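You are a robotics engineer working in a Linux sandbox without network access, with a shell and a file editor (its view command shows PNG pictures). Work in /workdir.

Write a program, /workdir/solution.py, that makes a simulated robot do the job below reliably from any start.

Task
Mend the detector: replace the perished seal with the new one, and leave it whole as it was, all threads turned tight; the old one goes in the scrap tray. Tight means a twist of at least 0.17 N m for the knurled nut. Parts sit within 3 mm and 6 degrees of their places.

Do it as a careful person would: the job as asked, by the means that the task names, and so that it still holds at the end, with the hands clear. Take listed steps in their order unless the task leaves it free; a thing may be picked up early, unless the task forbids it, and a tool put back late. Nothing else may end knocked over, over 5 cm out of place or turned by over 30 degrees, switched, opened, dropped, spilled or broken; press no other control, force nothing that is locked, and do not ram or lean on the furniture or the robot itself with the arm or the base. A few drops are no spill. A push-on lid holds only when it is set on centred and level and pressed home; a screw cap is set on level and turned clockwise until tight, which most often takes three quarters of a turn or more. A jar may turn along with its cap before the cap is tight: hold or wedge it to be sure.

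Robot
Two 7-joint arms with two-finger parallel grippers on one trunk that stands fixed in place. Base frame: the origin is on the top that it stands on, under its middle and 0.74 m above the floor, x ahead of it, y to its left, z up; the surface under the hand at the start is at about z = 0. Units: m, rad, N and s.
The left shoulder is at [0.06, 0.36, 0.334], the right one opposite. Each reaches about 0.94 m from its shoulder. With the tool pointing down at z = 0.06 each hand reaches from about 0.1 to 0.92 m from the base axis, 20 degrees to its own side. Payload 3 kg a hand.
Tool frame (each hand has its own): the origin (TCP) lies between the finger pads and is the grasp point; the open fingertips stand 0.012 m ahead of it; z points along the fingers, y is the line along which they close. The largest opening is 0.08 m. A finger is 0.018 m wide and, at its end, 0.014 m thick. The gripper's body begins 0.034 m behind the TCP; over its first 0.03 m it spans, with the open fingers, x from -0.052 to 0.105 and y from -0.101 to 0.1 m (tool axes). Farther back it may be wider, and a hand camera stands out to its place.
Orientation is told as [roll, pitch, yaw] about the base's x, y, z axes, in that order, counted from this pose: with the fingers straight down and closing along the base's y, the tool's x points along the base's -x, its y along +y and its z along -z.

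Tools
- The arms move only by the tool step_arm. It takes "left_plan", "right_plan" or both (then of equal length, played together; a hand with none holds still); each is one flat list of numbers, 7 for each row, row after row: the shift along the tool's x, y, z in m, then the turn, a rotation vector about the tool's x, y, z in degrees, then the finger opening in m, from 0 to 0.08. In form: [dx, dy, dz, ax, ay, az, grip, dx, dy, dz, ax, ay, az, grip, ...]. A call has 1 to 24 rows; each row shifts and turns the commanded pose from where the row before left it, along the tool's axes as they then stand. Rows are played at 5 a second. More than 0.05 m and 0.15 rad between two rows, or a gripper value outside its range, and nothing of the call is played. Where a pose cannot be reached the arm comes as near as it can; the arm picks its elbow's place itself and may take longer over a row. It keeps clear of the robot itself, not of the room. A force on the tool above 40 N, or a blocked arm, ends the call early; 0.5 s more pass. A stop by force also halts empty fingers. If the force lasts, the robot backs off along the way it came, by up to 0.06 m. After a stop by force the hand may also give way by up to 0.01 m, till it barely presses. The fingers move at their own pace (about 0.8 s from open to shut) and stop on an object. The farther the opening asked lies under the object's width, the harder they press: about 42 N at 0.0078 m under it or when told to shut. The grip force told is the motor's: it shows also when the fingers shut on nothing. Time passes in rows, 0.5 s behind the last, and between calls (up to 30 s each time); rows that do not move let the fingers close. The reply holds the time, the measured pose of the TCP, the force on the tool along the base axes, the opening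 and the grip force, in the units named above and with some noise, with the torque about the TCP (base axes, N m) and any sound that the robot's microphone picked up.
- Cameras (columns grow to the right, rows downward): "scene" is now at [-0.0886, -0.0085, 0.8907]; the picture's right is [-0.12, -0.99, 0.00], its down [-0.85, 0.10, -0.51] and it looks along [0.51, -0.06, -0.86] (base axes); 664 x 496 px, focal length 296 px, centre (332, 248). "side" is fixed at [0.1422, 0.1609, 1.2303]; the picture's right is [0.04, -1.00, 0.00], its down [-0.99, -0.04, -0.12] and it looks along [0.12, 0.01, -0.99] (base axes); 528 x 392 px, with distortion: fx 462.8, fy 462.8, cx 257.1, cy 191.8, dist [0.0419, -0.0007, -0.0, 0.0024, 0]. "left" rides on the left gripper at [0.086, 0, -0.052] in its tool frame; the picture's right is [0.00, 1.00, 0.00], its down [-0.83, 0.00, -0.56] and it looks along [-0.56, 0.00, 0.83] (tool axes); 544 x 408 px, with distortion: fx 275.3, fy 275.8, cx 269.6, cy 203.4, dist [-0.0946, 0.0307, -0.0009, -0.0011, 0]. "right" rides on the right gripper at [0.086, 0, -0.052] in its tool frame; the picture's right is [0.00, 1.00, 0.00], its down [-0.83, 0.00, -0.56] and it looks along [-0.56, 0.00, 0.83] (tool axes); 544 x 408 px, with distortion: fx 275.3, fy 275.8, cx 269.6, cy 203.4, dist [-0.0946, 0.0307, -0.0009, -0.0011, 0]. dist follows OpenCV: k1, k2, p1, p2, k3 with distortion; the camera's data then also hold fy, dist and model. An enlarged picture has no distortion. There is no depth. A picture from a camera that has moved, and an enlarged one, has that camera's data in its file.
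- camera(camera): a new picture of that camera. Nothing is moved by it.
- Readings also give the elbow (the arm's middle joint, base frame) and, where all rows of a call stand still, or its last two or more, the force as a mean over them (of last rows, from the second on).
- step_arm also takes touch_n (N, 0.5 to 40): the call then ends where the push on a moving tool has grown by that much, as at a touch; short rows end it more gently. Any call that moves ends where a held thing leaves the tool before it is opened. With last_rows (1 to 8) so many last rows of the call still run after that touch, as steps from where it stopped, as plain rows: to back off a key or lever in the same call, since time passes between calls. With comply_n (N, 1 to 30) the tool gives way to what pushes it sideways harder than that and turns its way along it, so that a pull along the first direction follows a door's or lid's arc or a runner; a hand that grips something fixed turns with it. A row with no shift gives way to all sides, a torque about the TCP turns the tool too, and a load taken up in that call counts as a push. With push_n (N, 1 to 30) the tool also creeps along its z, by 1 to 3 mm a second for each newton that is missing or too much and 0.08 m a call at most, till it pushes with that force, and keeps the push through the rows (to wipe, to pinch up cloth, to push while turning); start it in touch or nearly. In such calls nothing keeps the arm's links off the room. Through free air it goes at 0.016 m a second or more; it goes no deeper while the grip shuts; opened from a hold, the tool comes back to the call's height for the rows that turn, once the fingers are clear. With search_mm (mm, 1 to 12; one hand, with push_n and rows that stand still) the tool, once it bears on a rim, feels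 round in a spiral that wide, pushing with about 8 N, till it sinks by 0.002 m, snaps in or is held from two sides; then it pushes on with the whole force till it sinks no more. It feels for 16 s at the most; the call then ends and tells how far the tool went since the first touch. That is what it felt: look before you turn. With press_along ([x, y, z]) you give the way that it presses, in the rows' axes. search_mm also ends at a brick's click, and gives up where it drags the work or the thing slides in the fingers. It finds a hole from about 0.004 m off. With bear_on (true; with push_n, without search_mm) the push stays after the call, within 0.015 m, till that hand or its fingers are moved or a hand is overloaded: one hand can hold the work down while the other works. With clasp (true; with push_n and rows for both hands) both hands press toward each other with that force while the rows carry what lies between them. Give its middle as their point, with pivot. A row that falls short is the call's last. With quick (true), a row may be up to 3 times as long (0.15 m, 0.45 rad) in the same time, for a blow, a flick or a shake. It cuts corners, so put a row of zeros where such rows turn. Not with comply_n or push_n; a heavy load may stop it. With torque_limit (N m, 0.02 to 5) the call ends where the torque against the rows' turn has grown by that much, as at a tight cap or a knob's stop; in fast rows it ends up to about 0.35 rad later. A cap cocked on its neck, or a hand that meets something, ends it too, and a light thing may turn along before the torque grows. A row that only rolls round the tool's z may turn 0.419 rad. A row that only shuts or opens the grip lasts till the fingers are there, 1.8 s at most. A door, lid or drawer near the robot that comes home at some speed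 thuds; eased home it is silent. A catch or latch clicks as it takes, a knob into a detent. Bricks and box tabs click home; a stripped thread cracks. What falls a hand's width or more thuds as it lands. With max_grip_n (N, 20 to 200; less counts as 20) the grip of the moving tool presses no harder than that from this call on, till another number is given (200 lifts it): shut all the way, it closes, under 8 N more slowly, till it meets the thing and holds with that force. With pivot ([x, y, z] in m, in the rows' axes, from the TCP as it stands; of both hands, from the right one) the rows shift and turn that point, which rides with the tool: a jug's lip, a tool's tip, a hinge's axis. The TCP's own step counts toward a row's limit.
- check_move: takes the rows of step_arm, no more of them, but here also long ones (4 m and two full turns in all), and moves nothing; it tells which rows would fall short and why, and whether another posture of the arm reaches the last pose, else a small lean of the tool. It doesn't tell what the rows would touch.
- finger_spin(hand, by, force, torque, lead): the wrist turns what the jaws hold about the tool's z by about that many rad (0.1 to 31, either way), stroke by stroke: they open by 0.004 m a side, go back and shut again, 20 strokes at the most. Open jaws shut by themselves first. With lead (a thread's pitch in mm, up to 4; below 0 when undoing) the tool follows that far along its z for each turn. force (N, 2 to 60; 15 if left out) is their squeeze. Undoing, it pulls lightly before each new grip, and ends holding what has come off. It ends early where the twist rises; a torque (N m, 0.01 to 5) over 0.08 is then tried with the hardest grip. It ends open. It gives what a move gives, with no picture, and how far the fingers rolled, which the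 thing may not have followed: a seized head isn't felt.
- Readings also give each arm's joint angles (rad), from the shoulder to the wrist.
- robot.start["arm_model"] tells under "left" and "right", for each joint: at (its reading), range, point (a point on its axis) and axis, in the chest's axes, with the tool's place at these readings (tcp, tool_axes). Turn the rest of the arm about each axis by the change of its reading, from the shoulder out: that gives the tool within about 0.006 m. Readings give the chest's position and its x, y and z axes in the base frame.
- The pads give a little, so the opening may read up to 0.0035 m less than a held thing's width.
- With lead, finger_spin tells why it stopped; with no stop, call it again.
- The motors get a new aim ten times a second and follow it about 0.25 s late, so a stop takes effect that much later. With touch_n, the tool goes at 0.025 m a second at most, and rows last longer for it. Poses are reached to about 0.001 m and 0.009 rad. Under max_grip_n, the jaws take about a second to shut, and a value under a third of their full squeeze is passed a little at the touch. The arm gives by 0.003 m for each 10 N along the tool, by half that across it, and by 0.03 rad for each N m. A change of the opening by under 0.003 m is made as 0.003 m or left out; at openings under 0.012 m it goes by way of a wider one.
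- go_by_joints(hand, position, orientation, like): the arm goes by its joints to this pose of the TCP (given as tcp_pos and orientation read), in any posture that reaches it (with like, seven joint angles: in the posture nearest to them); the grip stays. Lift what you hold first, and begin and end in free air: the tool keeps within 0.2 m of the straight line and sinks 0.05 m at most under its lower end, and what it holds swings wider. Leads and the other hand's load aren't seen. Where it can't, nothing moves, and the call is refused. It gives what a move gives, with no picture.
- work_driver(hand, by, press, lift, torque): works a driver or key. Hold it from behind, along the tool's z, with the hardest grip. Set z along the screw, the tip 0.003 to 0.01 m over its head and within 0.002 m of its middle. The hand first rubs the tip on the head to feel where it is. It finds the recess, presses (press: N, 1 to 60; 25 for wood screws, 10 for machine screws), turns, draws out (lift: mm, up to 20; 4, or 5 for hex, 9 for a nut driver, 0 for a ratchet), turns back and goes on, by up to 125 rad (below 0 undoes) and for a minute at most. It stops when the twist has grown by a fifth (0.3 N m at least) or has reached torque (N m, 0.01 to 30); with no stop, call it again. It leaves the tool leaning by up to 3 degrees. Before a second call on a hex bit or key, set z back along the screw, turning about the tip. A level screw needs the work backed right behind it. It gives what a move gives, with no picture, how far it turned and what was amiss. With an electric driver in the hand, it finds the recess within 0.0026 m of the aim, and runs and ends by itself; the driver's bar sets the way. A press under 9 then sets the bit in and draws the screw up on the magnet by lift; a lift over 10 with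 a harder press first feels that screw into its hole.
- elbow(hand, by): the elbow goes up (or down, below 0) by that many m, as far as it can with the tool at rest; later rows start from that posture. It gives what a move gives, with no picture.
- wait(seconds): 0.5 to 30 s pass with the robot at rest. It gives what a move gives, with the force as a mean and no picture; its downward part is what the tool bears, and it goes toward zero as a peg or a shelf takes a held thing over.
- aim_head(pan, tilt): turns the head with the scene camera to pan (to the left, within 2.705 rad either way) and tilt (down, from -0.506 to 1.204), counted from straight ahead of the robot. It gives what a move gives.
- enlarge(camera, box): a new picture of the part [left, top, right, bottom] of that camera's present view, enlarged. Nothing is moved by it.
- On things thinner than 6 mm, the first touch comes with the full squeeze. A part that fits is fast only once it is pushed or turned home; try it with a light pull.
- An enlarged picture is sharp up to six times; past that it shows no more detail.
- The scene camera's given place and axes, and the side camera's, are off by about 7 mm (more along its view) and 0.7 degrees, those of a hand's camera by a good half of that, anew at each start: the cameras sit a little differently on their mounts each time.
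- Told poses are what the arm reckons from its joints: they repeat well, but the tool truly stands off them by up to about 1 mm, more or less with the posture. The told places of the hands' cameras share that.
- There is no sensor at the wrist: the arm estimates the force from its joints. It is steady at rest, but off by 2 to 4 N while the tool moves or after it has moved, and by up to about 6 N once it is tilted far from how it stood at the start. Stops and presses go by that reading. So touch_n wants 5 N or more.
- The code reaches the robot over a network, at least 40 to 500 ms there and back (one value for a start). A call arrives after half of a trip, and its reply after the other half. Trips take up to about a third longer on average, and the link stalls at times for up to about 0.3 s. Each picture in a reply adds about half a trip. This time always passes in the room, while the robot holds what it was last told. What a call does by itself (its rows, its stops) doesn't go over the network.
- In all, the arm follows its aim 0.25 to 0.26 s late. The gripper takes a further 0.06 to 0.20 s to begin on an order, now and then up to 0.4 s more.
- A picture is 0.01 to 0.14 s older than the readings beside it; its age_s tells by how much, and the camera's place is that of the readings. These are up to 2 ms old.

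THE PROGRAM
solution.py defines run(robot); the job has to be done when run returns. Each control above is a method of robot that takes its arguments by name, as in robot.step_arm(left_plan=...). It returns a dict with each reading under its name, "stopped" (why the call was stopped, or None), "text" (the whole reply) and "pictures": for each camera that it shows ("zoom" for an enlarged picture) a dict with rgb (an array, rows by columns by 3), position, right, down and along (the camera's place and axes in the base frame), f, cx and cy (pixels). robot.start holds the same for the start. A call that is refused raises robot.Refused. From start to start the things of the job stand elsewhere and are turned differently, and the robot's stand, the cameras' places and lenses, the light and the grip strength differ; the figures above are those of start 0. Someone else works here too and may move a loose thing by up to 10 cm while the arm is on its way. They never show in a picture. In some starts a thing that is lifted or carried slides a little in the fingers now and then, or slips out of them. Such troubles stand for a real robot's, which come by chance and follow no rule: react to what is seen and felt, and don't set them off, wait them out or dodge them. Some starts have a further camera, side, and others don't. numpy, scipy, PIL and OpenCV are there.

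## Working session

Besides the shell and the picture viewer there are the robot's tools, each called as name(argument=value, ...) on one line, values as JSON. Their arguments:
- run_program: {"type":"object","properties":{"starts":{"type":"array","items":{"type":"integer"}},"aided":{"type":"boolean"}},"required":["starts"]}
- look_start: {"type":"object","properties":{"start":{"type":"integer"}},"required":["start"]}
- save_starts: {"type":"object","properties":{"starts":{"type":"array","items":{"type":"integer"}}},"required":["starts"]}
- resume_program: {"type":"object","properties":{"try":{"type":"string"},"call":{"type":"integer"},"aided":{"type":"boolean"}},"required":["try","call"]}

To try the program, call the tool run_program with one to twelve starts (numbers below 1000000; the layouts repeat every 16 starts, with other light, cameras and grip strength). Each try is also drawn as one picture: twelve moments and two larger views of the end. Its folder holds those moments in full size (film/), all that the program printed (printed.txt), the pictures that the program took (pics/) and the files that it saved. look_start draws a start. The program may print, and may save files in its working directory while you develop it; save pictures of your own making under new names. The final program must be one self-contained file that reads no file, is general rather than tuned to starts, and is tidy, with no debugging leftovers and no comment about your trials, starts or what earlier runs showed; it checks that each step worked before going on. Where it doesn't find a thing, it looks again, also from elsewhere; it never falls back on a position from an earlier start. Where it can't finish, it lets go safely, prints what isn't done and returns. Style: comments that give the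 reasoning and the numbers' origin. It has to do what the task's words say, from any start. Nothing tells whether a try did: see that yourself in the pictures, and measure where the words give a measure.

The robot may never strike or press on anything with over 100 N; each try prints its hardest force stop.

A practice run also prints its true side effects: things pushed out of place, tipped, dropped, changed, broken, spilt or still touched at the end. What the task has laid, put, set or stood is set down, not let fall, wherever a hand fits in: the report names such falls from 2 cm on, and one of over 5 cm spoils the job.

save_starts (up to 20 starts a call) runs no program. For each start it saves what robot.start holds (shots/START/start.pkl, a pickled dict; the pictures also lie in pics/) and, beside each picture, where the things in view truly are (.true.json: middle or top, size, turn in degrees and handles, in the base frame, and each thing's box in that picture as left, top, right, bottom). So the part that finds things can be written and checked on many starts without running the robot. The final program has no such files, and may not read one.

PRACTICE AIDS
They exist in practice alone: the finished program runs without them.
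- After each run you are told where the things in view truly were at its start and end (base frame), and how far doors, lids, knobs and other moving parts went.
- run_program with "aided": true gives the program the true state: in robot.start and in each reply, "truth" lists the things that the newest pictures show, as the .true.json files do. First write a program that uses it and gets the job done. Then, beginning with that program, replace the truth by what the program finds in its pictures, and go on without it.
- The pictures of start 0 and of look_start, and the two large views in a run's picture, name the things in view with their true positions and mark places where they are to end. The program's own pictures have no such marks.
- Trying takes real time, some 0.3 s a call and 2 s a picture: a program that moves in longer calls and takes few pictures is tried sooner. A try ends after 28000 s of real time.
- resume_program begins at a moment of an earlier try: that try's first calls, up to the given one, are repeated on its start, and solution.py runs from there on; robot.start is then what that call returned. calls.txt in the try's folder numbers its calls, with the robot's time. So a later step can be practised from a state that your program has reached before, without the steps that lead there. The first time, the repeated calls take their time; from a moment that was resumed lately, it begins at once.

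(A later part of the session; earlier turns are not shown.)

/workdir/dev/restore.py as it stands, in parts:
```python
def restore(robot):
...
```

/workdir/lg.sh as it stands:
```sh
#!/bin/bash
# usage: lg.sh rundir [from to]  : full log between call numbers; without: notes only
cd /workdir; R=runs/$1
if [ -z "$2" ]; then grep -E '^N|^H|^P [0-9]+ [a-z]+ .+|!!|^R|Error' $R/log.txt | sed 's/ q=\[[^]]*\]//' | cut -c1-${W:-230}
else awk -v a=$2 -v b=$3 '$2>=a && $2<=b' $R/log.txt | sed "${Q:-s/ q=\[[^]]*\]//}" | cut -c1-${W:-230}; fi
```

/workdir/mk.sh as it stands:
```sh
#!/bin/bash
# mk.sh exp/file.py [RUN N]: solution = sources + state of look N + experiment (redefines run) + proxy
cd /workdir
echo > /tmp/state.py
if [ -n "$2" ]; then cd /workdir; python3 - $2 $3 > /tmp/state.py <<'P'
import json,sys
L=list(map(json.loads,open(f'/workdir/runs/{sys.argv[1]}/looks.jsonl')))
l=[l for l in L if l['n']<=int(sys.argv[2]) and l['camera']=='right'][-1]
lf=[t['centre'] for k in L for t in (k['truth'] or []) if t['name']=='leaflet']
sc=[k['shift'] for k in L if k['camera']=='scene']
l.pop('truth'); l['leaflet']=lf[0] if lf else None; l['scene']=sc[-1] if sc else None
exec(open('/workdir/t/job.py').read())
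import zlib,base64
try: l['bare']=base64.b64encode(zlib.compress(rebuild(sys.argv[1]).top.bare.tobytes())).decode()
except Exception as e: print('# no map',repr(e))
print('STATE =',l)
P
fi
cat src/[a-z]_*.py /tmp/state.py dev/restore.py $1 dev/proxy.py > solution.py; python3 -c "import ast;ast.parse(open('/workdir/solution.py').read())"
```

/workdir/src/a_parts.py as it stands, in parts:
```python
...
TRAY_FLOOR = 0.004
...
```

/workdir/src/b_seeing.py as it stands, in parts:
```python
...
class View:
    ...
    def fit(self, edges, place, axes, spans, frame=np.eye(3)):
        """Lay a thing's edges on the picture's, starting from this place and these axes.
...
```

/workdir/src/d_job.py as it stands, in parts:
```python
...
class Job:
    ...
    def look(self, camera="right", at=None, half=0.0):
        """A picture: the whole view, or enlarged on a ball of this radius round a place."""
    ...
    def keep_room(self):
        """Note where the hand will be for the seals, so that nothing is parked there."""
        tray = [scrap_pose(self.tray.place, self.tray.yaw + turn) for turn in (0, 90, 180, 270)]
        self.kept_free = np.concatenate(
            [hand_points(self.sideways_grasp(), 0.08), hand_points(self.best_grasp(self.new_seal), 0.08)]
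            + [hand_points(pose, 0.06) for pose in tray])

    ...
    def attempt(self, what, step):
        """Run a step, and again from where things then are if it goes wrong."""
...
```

resume_program(try="086_start83", call=237, aided=true)

```text
start 83: the program crashed; ended at 423 s after 4 calls; force stops 0; side effects: none; picture: runs/100_start83/film.png
truly, at the start (base frame, m): detector float middle [0.335, 0.14, 0.073], turned -90.0 degrees; seal middle [0.186, -0.046, 0.006], turned -38.0 degrees; sight tube middle [0.335, 0.14, 0.094], turned -90.0 degrees; vent head middle [0.335, 0.14, 0.164], turned -90.0 degrees; knurled nut middle [0.335, 0.181, 0.163], turned -90.0 degrees; knurled nut middle [0.335, 0.099, 0.163], turned -90.0 degrees; perished seal middle [0.335, 0.14, 0.048], turned -90.0 degrees; scrap tray top [0.31, -0.226, 0.004], turned -92.0 degrees; leaflet middle [0.506, 0.461, 0.133], turned -102.0 degrees
truly, at the end (base frame, m): detector float middle [0.336, 0.139, 0.073], turned -90.0 degrees; seal middle [0.335, 0.139, 0.048], turned -56.0 degrees; sight tube middle [0.525, -0.077, 0.04], turned -81.0 degrees; top gasket middle [0.489, -0.012, 0.008], turned -43.0 degrees; vent head middle [0.185, 0.19, 0.021], turned -148.0 degrees; knurled nut middle [0.184, 0.091, 0.008], turned 116.0 degrees; knurled nut middle [0.36, -0.011, 0.008], turned 88.0 degrees; perished seal middle [0.311, -0.227, 0.01], turned -47.0 degrees; scrap tray top [0.31, -0.226, 0.004], turned -92.0 degrees; scrap tray middle [0.31, -0.226, 0.011], turned -92.0 degrees
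Traceback (most recent call last):
  File "solution.py", line 1934, in run
    try: _run(_Proxy(robot))
         ~~~~^^^^^^^^^^^^^^^
  File "solution.py", line 1877, in run
    job.keep_room()
    ~~~~~~~~~~~~~^^
  File "solution.py", line 1198, in keep_room
    [hand_points(self.sideways_grasp(), 0.08), hand_points(self.best_grasp(self.new_seal), 0.08)]
                                                           ~~~~~~~~~~~~~~~^^^^^^^^^^^^^^^
  File "solution.py", line 1088, in best_grasp
    return self.first_in_reach([pose for _, pose in sorted(choices, key=lambda c: -c[0])],
           ~~~~~~~~~~~~~~~~~~~^^^^^^^^^^^^^^^^^^^^^^^^^^^^^^^^^^^^^^^^^^^^^^^^^^^^^^^^^^^^
  File "solution.py", line 1069, in first_in_reach
    raise OutOfReach(f"{what} is out of reach")
<run_path>.OutOfReach: the new seal is out of reach
```

```bash
cd /workdir; R=$(ls runs | tail -1); ./lg.sh $R | cut -c1-220 | head -70; grep -c '^c ' runs/$R/log.txt
```

```text
P 1 right float[336 139 73] seal[335 139 48] tube[525 -77 40]y-81 gasket[489 -12 8]t180 head[185 190 21]y-148 nut[184 91 8] nut[360 -11 8] tray[310 -226 11]y-92
P 2 scene old[311 -227 10] tray[310 -226 4]y-92
0
```

```bash
cd /workdir && cat > exp/e26.py <<'E'

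def run(robot):
    job=restore(robot); job.hold=None
    job.keep_room()
    job.old_seal.place=np.array([0.311,-0.227,TRAY_FLOOR]); job.new_seal.place=job.new_seal.home
    print(job.attempt('tube',lambda: job.fit(job.tube)))
    job.look()
E
./mk.sh exp/e26.py 089_start83 219
```

```text
(no output)
```

resume_program(try="086_start83", call=237, aided=true)

```text
start 83: the program ran to its end; ended at 728 s after 223 calls; force stops 0; side effects: none; picture: runs/101_start83/film.png
truly, at the start (base frame, m): detector float middle [0.335, 0.14, 0.073], turned -90.0 degrees; seal middle [0.186, -0.046, 0.006], turned -38.0 degrees; sight tube middle [0.335, 0.14, 0.094], turned -90.0 degrees; vent head middle [0.335, 0.14, 0.164], turned -90.0 degrees; knurled nut middle [0.335, 0.181, 0.163], turned -90.0 degrees; knurled nut middle [0.335, 0.099, 0.163], turned -90.0 degrees; perished seal middle [0.335, 0.14, 0.048], turned -90.0 degrees; scrap tray top [0.31, -0.226, 0.004], turned -92.0 degrees; leaflet middle [0.506, 0.461, 0.133], turned -102.0 degrees
truly, at the end (base frame, m): detector float middle [0.336, 0.139, 0.073], turned -90.0 degrees; seal middle [0.335, 0.139, 0.048], turned -56.0 degrees; sight tube middle [0.525, -0.077, 0.04], turned -81.0 degrees; top gasket middle [0.489, -0.012, 0.008], turned -39.0 degrees; vent head middle [0.185, 0.19, 0.021], turned -148.0 degrees; knurled nut middle [0.184, 0.091, 0.008], turned 116.0 degrees; knurled nut middle [0.36, -0.011, 0.008], turned 88.0 degrees; perished seal middle [0.311, -0.227, 0.01], turned -47.0 degrees; scrap tray top [0.31, -0.226, 0.004], turned -92.0 degrees; scrap tray middle [0.31, -0.226, 0.011], turned -92.0 degrees
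tube: the fingers did not get the top gasket
tube: the fingers did not get the top gasket
tube: the fingers did not get the top gasket
tube: the fingers did not get the top gasket
tube: the fingers did not get the top gasket
tube: the fingers did not get the top gasket
tube: the fingers did not get the top gasket
tube: the fingers did not get the top gasket
False
```

```bash
cd /workdir; R=$(ls runs | tail -1); ./lg.sh $R | cut -c1-220 | head -70; grep -c '^c ' runs/$R/log.txt
```

```text
P 1 right float[336 139 73] seal[335 139 48] tube[525 -77 40]y-81 gasket[489 -12 8]t180 head[185 190 21]y-148 nut[184 91 8] nut[360 -11 8] tray[310 -226 11]y-92
P 2 scene old[311 -227 10] tray[310 -226 4]y-92
N 5 t=422.5 STEP tube
N 11 t=428.1 close sight tube [ 0.5343 -0.0849  0.    ] (([ 0.5243 -0.0767  0.    ] 0 0.8316 BARE))
N 17 t=432.1 close sight tube [ 0.5243 -0.0767  0.    ] (([ 0.5243 -0.0766  0.    ] 0 0.8519 BARE))
N 19 t=433.4 sits top gasket [ 0.629 -2.707  0.   ] 0 0.151 0
N 26 t=439.4 search top gasket (([ 0.4868 -0.011   0.    ] 0.9623746) ([ 0.4656 -0.0063  0.    ] 0.9899775))
N 33 t=451.8 close top gasket [ 0.4656 -0.0063  0.    ] (([ 0.4885 -0.0122  0.    ] 0 0.8515 OVER))
N 39 t=456.9 close top gasket [ 0.4885 -0.0122  0.    ] (([ 0.4884 -0.0114  0.    ] 0 0.8894 OVER))
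N 46 t=461.8 TROUBLE the fingers did not get the top gasket 
N 51 t=478.0 STEP tube
N 57 t=484.5 close sight tube [ 0.5243 -0.0766  0.    ] (([ 0.5243 -0.0768  0.    ] 0 0.8293 BARE))
N 63 t=492.6 close top gasket [ 0.4884 -0.0114  0.    ] (([ 0.4889 -0.0115  0.    ] 0 0.8871 OVER))
N 71 t=498.2 TROUBLE the fingers did not get the top gasket 
N 76 t=514.4 STEP tube
N 82 t=519.7 close sight tube [ 0.5243 -0.0768  0.    ] (([ 0.5241 -0.0764  0.    ] 0 0.8378 BARE))
N 88 t=528.0 close top gasket [ 0.4889 -0.0115  0.    ] (([ 0.4886 -0.0112  0.    ] 0 0.8746 OVER))
N 95 t=533.5 TROUBLE the fingers did not get the top gasket 
N 100 t=549.8 STEP tube
N 106 t=554.9 close sight tube [ 0.5241 -0.0764  0.    ] (([ 0.5242 -0.0765  0.    ] 0 0.8455 BARE))
N 112 t=563.2 close top gasket [ 0.4886 -0.0112  0.    ] (([ 0.4886 -0.0119  0.    ] 0 0.8943 OVER))
N 119 t=568.1 TROUBLE the fingers did not get the top gasket 
N 124 t=584.1 STEP tube
N 130 t=589.4 close sight tube [ 0.5242 -0.0765  0.    ] (([ 0.5243 -0.0767  0.    ] 0 0.8303 BARE))
N 136 t=597.8 close top gasket [ 0.4886 -0.0119  0.    ] (([ 0.4886 -0.0118  0.    ] 0 0.9006 OVER))
P 143 right gasket[488 -13 8]t180
N 143 t=602.9 TROUBLE the fingers did not get the top gasket 
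N 148 t=618.9 STEP tube
N 154 t=624.8 close sight tube [ 0.5243 -0.0767  0.    ] (([ 0.5242 -0.0765  0.    ] 0 0.8303 BARE))
N 160 t=633.8 close top gasket [ 0.4886 -0.0118  0.    ] (([ 0.4882 -0.0118  0.    ] 0 0.8957 OVER))
N 169 t=640.2 TROUBLE the fingers did not get the top gasket 
N 174 t=656.4 STEP tube
N 180 t=663.1 close sight tube [ 0.5242 -0.0765  0.    ] (([ 0.5242 -0.0764  0.    ] 0 0.8432 BARE))
N 186 t=671.1 close top gasket [ 0.4882 -0.0118  0.    ] (([ 0.4884 -0.012   0.    ] 0 0.901 OVER))
P 193 right gasket[489 -12 8]t180
N 193 t=676.0 TROUBLE the fingers did not get the top gasket 
N 198 t=692.0 STEP tube
N 204 t=697.9 close sight tube [ 0.5242 -0.0764  0.    ] (([ 0.5244 -0.0765  0.    ] 0 0.848 BARE))
N 210 t=706.7 close top gasket [ 0.4884 -0.012   0.    ] (([ 0.4884 -0.0116  0.    ] 0 0.8879 OVER))
N 217 t=711.6 TROUBLE the fingers did not get the top gasket 
0
```

```bash
cd /workdir && W=190 ./lg.sh 101_start83 39 48; grep -h -B8 "tube has slipped" runs/049_start10/log.txt runs/049_start37/log.txt runs/080_start32/log.txt | grep '^m' | sed 's/ q=.*//' | cut -c1-130
```

```text
P 39 right 
N 39 t=456.9 close top gasket [ 0.4885 -0.0122  0.    ] (([ 0.4884 -0.0114  0.    ] 0 0.8894 OVER))
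m 42 t=458.2 2 [489.1 -11.6 60.2] [0.0 -21.8 -51.1] F[-0.4 0.0 0.6] Mz=-0.18 w=71.7 gf=0.0   
m 43 t=459.2 2 [488.5 -11.0 34.7] [-0.1 -21.9 -51.0] F[-0.3 0.4 0.3] Mz=-0.12 w=71.7 gf=0.1   
m 44 t=460.6 4 [487.9 -11.2 16.7] [0.0 -21.8 -51.0] F[0.2 -0.1 0.2] Mz=0.00 w=71.7 gf=0.1 {'touch_n': 7}  
m 45 t=461.8 1 [487.9 -11.1 16.8] [0.0 -21.9 -50.5] F[0.2 -0.1 1.0] Mz=0.08 w=45.1 gf=6.7   
P 46 right 
N 46 t=461.8 TROUBLE the fingers did not get the top gasket 
m 47 t=463.0 1 [487.9 -11.1 15.7] [0.0 -21.9 -50.5] F[0.3 0.6 0.6] Mz=0.07 w=60.2 gf=0.1   
m 48 t=468.4 24 [488.2 -11.1 135.6] [0.0 -21.9 -50.5] F[0.7 -0.3 -1.7] Mz=-0.15 w=60.2 gf=0.2 {'touch_n': 15}  
m 239 t=474.0 4 [235.3 16.2 359.6] [-0.2 -0.1 79.7] F[-1.6 1.3 -1.6] Mz=0.02 w=48.4 gf=21.8   
m 240 t=475.7 5 [235.6 16.0 225.3] [-0.2 -0.1 79.8] F[0.2 1.2 -2.8] Mz=0.03 w=48.4 gf=22.2   
m 242 t=478.0 5 [235.6 15.0 100.8] [-0.1 0.1 79.7] F[-1.7 1.1 -2.8] Mz=0.03 w=48.4 gf=22.1   
m 217 t=427.6 4 [209.5 240.1 133.6] [0.1 0.0 16.0] F[0.3 0.1 1.5] Mz=0.00 w=60.3 gf=0.1   
m 220 t=429.6 1 [210.9 239.9 134.0] [0.1 0.0 16.0] F[0.0 0.1 1.2] Mz=0.01 w=72.5 gf=0.1   
m 221 t=430.7 2 [209.9 239.4 108.7] [0.1 0.0 16.0] F[-0.7 -1.4 0.4] Mz=0.16 w=72.5 gf=0.0   
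m 222 t=433.4 10 [210.3 240.3 61.4] [0.1 0.0 16.0] F[0.4 0.4 -0.4] Mz=0.05 w=72.5 gf=0.0 {'touch_n': 7}  
m 223 t=435.2 1 [210.3 240.2 61.4] [0.1 0.0 16.0] F[0.3 0.5 -0.3] Mz=0.06 w=49.6 gf=28.7   
m 224 t=438.0 8 [210.3 239.9 97.0] [0.1 -0.1 16.0] F[2.0 0.9 0.2] Mz=-0.05 w=45.5 gf=9.4 {'touch_n': 15}  
m 139 t=328.7 3 [185.0 189.3 202.7] [0.4 0.1 32.1] F[-0.2 2.4 -0.1] Mz=-0.07 w=72.2 gf=0.0   
m 140 t=330.4 4 [335.7 140.3 202.5] [0.5 0.0 51.2] F[-0.5 2.8 -1.7] Mz=-0.05 w=72.2 gf=0.0   
m 141 t=331.6 2 [334.8 140.4 163.0] [-0.1 -0.1 51.4] F[-0.6 2.0 -1.4] Mz=0.02 w=72.2 gf=0.0   
m 142 t=332.6 1 [335.1 140.1 162.6] [0.0 -0.1 51.3] F[0.4 1.6 -1.7] Mz=-0.02 w=72.2 gf=0.1   
m 143 t=335.4 10 [334.2 140.3 115.1] [0.0 0.0 51.3] F[-0.1 2.2 -0.8] Mz=0.19 w=72.2 gf=0.0 {'touch_n': 7}  
m 144 t=337.5 1 [334.4 140.2 115.2] [0.0 -0.1 51.3] F[0.2 2.5 -0.9] Mz=0.20 w=49.0 gf=22.1   
m 145 t=340.4 8 [334.9 140.3 150.0] [0.0 -0.1 51.2] F[0.9 2.9 -1.3] Mz=-0.09 w=47.9 gf=22.2 {'touch_n': 15}  
```

```bash
cd /workdir; ls; cat src/a_parts.py; cat exp/e26.py; cat mk.sh final.sh
```

```text
build.sh
dev
ed.py
exp
final.sh
final_v1.py.bak
lg.sh
mk.sh
mont.py
ns.sh
old
pics
pm.sh
runs
sheet.py
shots
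show_truth.py
solution.py
src
start0
t
"""Change the foam detector's seal with the right arm.

Order of work: nuts off, vent head off, sight tube (with its gasket) off, perished seal
into the scrap tray, new seal on, tube on, head on, nuts on and tight.

Lengths are in m and angles in degrees. The parts' sizes were measured on the parts, the
hand's are from the robot's description. Where things are comes from the pictures alone.
"""
import contextlib
from dataclasses import dataclass, field, replace

import cv2
import numpy as np
from scipy.optimize import least_squares
from scipy.spatial.transform import Rotation

UP = np.array([0.0, 0.0, 1.0])
DOWNWARD = np.diag([-1.0, 1.0, -1.0])       # the tool's axes at roll = pitch = yaw = 0


def heading(yaw):
    """The level unit vector at this angle from the base's x."""
    return np.array([np.cos(np.radians(yaw)), np.sin(np.radians(yaw)), 0.0])


def turned(roll=0.0, pitch=0.0, yaw=0.0):
    return Rotation.from_euler("xyz", [roll, pitch, yaw], degrees=True).as_matrix()


def at_height(place, z):
    return np.array([place[0], place[1], z])


def apart(a, b):
    """The level distance between two places."""
    return float(np.hypot(a[0] - b[0], a[1] - b[1]))


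def nearest_angle(angle, to, period=360):
    return angle + period * np.round((to - angle) / period)


def grid(centre, half, cell, z):
    """A level square of points, rows along y and columns along x."""
    steps = np.arange(-round(half / cell), round(half / cell) + 1) * cell
    x, y = np.meshgrid(centre[0] + steps, centre[1] + steps)
    return np.stack([x, y, np.full_like(x, z)], axis=-1)


def ramp(value, low, high):
    return np.clip((value - low) / (high - low), 0, 1)


# ------------------------------------------------------------------------- the parts

STUD = 0.041                                # each stud's distance from the detector's axis
STUD_TOP = 0.170
FLOAT_TOP = 0.104
BASE_PLATE = 0.006                          # the top of the plate that the detector stands on
TRAY_FLOOR = 0.004


def circle(radius, z, x=0.0, side=False, count=48):
    """Edge points as rows of (place, tangent, normal of the face that shows the edge)."""
    out = np.array([heading(a) for a in np.arange(count) * 360 / count])
    return np.stack([radius * out + [x, 0, z], np.cross(UP, out),
                     out if side else 0 * out + UP], axis=1)


def rectangle(length, width, z, side=False, corner=0.002):
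    rows = []
    for yaw in (0, 90, 180, 270):
        reach, half = (length / 2, width / 2) if yaw % 180 == 0 else (width / 2, length / 2)
        out, along = heading(yaw), heading(yaw + 90)
        rows += [[reach * out + s * along + z * UP, along, out if side else UP]
                 for s in np.linspace(corner - half, half - corner, 24)]
    return np.array(rows)


def ring(inner, outer):
    return lambda x, y: (np.hypot(x, y) >= inner) & (np.hypot(x, y) <= outer)


def border(length, width, inner, outer):
    """The strip that lies between two distances outside a rectangle (inside it below 0)."""
    def test(x, y):
        beyond = np.maximum(abs(x) - length / 2, abs(y) - width / 2)
        return (beyond >= inner) & (beyond <= outer)
    return test


@dataclass(frozen=True, eq=False)
class Kind:
    """What a thing looks like and how it is held; its origin is the middle of its foot."""
    radius: float               # of a circle round it
    height: float
    colour: str                 # of its top face
    face_z: float               # that face's height
    face: object                # (x, y) -> where the colour is
    around: object              # (x, y) -> where it is not
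    edges: np.ndarray
    round: bool = True
    soft: bool = False
    seat: float = 0.0           # the height of its foot in the whole detector
    hold_z: float = 0.0         # the TCP's height over its foot
    width: float = 0.0          # what the opening reads when it is held
    shut: float = 0.0           # the opening asked to hold it
    opening: float = 0.0        # the opening that passes it


def _brass_tops(x, y, grow=0.0):
    return (np.hypot(abs(x) - STUD, y) < 0.011 + grow) | (np.hypot(x, y) < 0.007 + grow)


def _tipped(edges, pitch, shift):
    rows = edges @ turned(pitch=pitch).T
    rows[:, 0] += shift
    return rows


# The fingertips stand 0.012 ahead of the TCP, so hold_z of 0.013 and more keeps them off
# the face that the part stands on. Rigid parts are asked 5 to 8 mm under their width.
NUT = Kind(0.0125, 0.016, "brass", 0.016, ring(0.005, 0.011), ring(0.021, 0.027),
           np.concatenate([circle(0.0122, 0.016), circle(0.0037, 0.016, count=32)]),
           seat=0.155, hold_z=0.0165, width=0.024, shut=0.019, opening=0.042)
# A nut that has fallen may lie with its hub up, or on its side with the hub along its yaw.
NUT_OVER = replace(NUT, edges=np.concatenate([circle(0.0122, 0.011), circle(0.0075, 0.016, count=32),
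                                              circle(0.0037, 0.016, count=32)]))
_KNURL = np.concatenate([circle(0.0122, 0.005, side=True), circle(0.0122, 0.016, side=True)])
NUT_ON_SIDE = replace(NUT, round=False, height=0.024, edges=np.concatenate(
    [_tipped(np.concatenate([NUT.edges, _KNURL]), -90, [0.0105, 0, 0.012]),
     _tipped(NUT_OVER.edges, 90, [-0.0055, 0, 0.012])]))
HEAD = Kind(0.060, 0.042, "grey", 0.012,
            lambda x, y: border(0.108, 0.052, -1, -0.003)(x, y) & (np.hypot(x, y) > 0.02),
            border(0.108, 0.052, 0.008, 0.018),
            np.concatenate([rectangle(0.108, 0.052, 0.012), rectangle(0.108, 0.052, 0, True),
                            circle(0.0038, 0.012, STUD, count=16),
                            circle(0.0038, 0.012, -STUD, count=16),
                            circle(0.0078, 0.0415, count=32)]),
            round=False, seat=0.143, hold_z=0.013, width=0.0515, shut=0.044, opening=0.072)
# A fallen head may lie aslant or leave the palm no room across its plate; its boss is round.
HEAD_BY_BOSS = replace(HEAD, hold_z=0.030, width=0.023, shut=0.015, opening=0.05)
# The tube is held well under its loose gasket, with the palm 0.006 over that.
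TUBE = Kind(0.025, 0.089, "red", 0.089, ring(0.014, 0.024), ring(0.036, 0.044),
            np.concatenate([circle(0.025, 0.089), circle(0.013, 0.089),
                            circle(0.025, 0.080, side=True), circle(0.025, 0, side=True)]),
            seat=0.054, hold_z=0.061, width=0.0496, shut=0.044, opening=0.072)
# When the tube slips, the fingers may strip the gasket off. That lands with its plug down or up.
BARE_TUBE = replace(TUBE, colour="grey", face_z=0.080, face=ring(0, 0.025),
                    edges=np.concatenate([circle(0.025, 0.080), circle(0.022, 0.080)]))
GASKET = replace(TUBE, height=0.015, face_z=0.015, hold_z=0.018, edges=np.concatenate(
    [circle(0.025, 0.015), circle(0.013, 0.015), circle(0.025, 0.006, side=True)]))
GASKET_OVER = replace(GASKET, hold_z=0.0165, edges=np.concatenate(
    [circle(0.025, 0.009), circle(0.021, 0.015), circle(0.013, 0.015), circle(0.025, 0, side=True)]))
FALLEN = (NUT_OVER, NUT_ON_SIDE, GASKET_OVER)
_RING_EDGES = np.concatenate([circle(0.027, 0.012), circle(0.021, 0.012),
                              circle(0.027, 0, side=True)])
# A seal squashes to an oval. At 0.037 it pushes back with 3 N, enough to carry it, and its
# hole stays wide enough to find the float's domed top. The jaws then also miss the float,
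# which is loose and 0.030 thick.
NEW_SEAL = Kind(0.027, 0.012, "blue", 0.012, ring(0.021, 0.027),
                lambda x, y: ring(0, 0.009)(x, y) | ring(0.038, 0.044)(x, y), _RING_EDGES,
                soft=True, seat=0.042, hold_z=0.0145, width=0.0365, shut=0.037, opening=0.072)
OLD_SEAL = Kind(0.027, 0.012, "tan", 0.012, NEW_SEAL.face, NEW_SEAL.around, _RING_EDGES,
                soft=True, seat=0.042, hold_z=0.0145, width=0.036, shut=0.036, opening=0.068)
TRAY = Kind(0.089, 0.022, "grey", 0.018, border(0.140, 0.110, -1, -0.006),
            border(0.140, 0.110, 0.008, 0.022), rectangle(0.140, 0.110, 0.022, corner=0.012),
            round=False)
# The whole detector shows as three brass discs in a row on the black head.
DETECTOR = Kind(0.060, 0.185, "brass", 0.174, _brass_tops,
                lambda x, y: border(0.108, 0.052, -1, 0.004)(x, y) & ~_brass_tops(x, y, 0.007),
                np.concatenate([circle(r, 0.171, x, count=32) for r in (0.0122, 0.0037)
                                for x in (STUD, -STUD)] + [circle(0.0078, 0.1845, count=32)]),
                round=False)


@dataclass(eq=False)
class Thing:
    name: str
    kind: Kind
    place: np.ndarray = field(default_factory=lambda: np.zeros(3))
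    yaw: float = 0.0
    score: float = 0.0          # how well it matched in the picture, 0 to 1
    home: np.ndarray = None     # a part's place in the whole detector

    @property
    def on_detector(self):
        return self.place[2] > 0.03 and apart(self.place, self.home) < 0.01

    def face_points(self):
        """Points all over its top face."""
        x, y, _ = grid((0, 0), self.kind.radius, self.kind.radius / 12, 0).reshape(-1, 3).T
        face = np.outer(x, heading(self.yaw)) + np.outer(y, heading(self.yaw + 90))
        return face[self.kind.face(x, y)] + self.place + self.kind.face_z * UP


def run(robot):
    job=restore(robot); job.hold=None
    job.keep_room()
    job.old_seal.place=np.array([0.311,-0.227,TRAY_FLOOR]); job.new_seal.place=job.new_seal.home
    print(job.attempt('tube',lambda: job.fit(job.tube)))
    job.look()
#!/bin/bash
# mk.sh exp/file.py [RUN N]: solution = sources + state of look N + experiment (redefines run) + proxy
cd /workdir
echo > /tmp/state.py
if [ -n "$2" ]; then cd /workdir; python3 - $2 $3 > /tmp/state.py <<'P'
import json,sys
L=list(map(json.loads,open(f'/workdir/runs/{sys.argv[1]}/looks.jsonl')))
l=[l for l in L if l['n']<=int(sys.argv[2]) and l['camera']=='right'][-1]
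lf=[t['centre'] for k in L for t in (k['truth'] or []) if t['name']=='leaflet']
sc=[k['shift'] for k in L if k['camera']=='scene']
l.pop('truth'); l['leaflet']=lf[0] if lf else None; l['scene']=sc[-1] if sc else None
exec(open('/workdir/t/job.py').read())
import zlib,base64
try: l['bare']=base64.b64encode(zlib.compress(rebuild(sys.argv[1]).top.bare.tobytes())).decode()
except Exception as e: print('# no map',repr(e))
print('STATE =',l)
P
fi
cat src/[a-z]_*.py /tmp/state.py dev/restore.py $1 dev/proxy.py > solution.py; python3 -c "import ast;ast.parse(open('/workdir/solution.py').read())"
#!/bin/bash
cd /workdir; cat src/[a-z]_*.py | grep -v '^ *note(' > solution.py
python3 - <<'P'
import ast,collections
s=open('/workdir/solution.py').read(); t=ast.parse(s)
used=collections.Counter()
for n in ast.walk(t):
    if isinstance(n,ast.Name) and isinstance(n.ctx,ast.Load): used[n.id]+=1
    if isinstance(n,ast.Attribute) and isinstance(n.ctx,ast.Load): used[n.attr]+=1
for n in ast.walk(t):
    if isinstance(n,(ast.FunctionDef,ast.ClassDef)) and not used[n.name] and not n.name.startswith('__') and n.name!='run': print('unused def',n.name)
    if isinstance(n,ast.Attribute) and isinstance(n.ctx,ast.Store) and not used[n.attr]: print('unused attr',n.attr)
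    if isinstance(n,ast.alias) and not used[n.asname or n.name]: print('unused import',n.name)
    if isinstance(n,ast.FunctionDef):
        st={x.id for x in ast.walk(n) if isinstance(x,ast.Name) and isinstance(x.ctx,ast.Store)}|{a.arg for a in n.args.args}
        ld={x.id for x in ast.walk(n) if isinstance(x,ast.Name) and isinstance(x.ctx,ast.Load)}
        if st-ld-{'_','self'}: print('unused local',n.name,st-ld-{'_','self'})
for n in t.body:
    if isinstance(n,ast.Assign):
        for x in ast.walk(n):
            if isinstance(x,ast.Name) and isinstance(x.ctx,ast.Store) and not used[x.id]: print('unused const',x.id)
print('note' in used, len(s.split('\n')),'lines')
for i,l in enumerate(s.split('\n')):
    if len(l)>110: print(i+1,len(l),l.strip()[:60])
P
```

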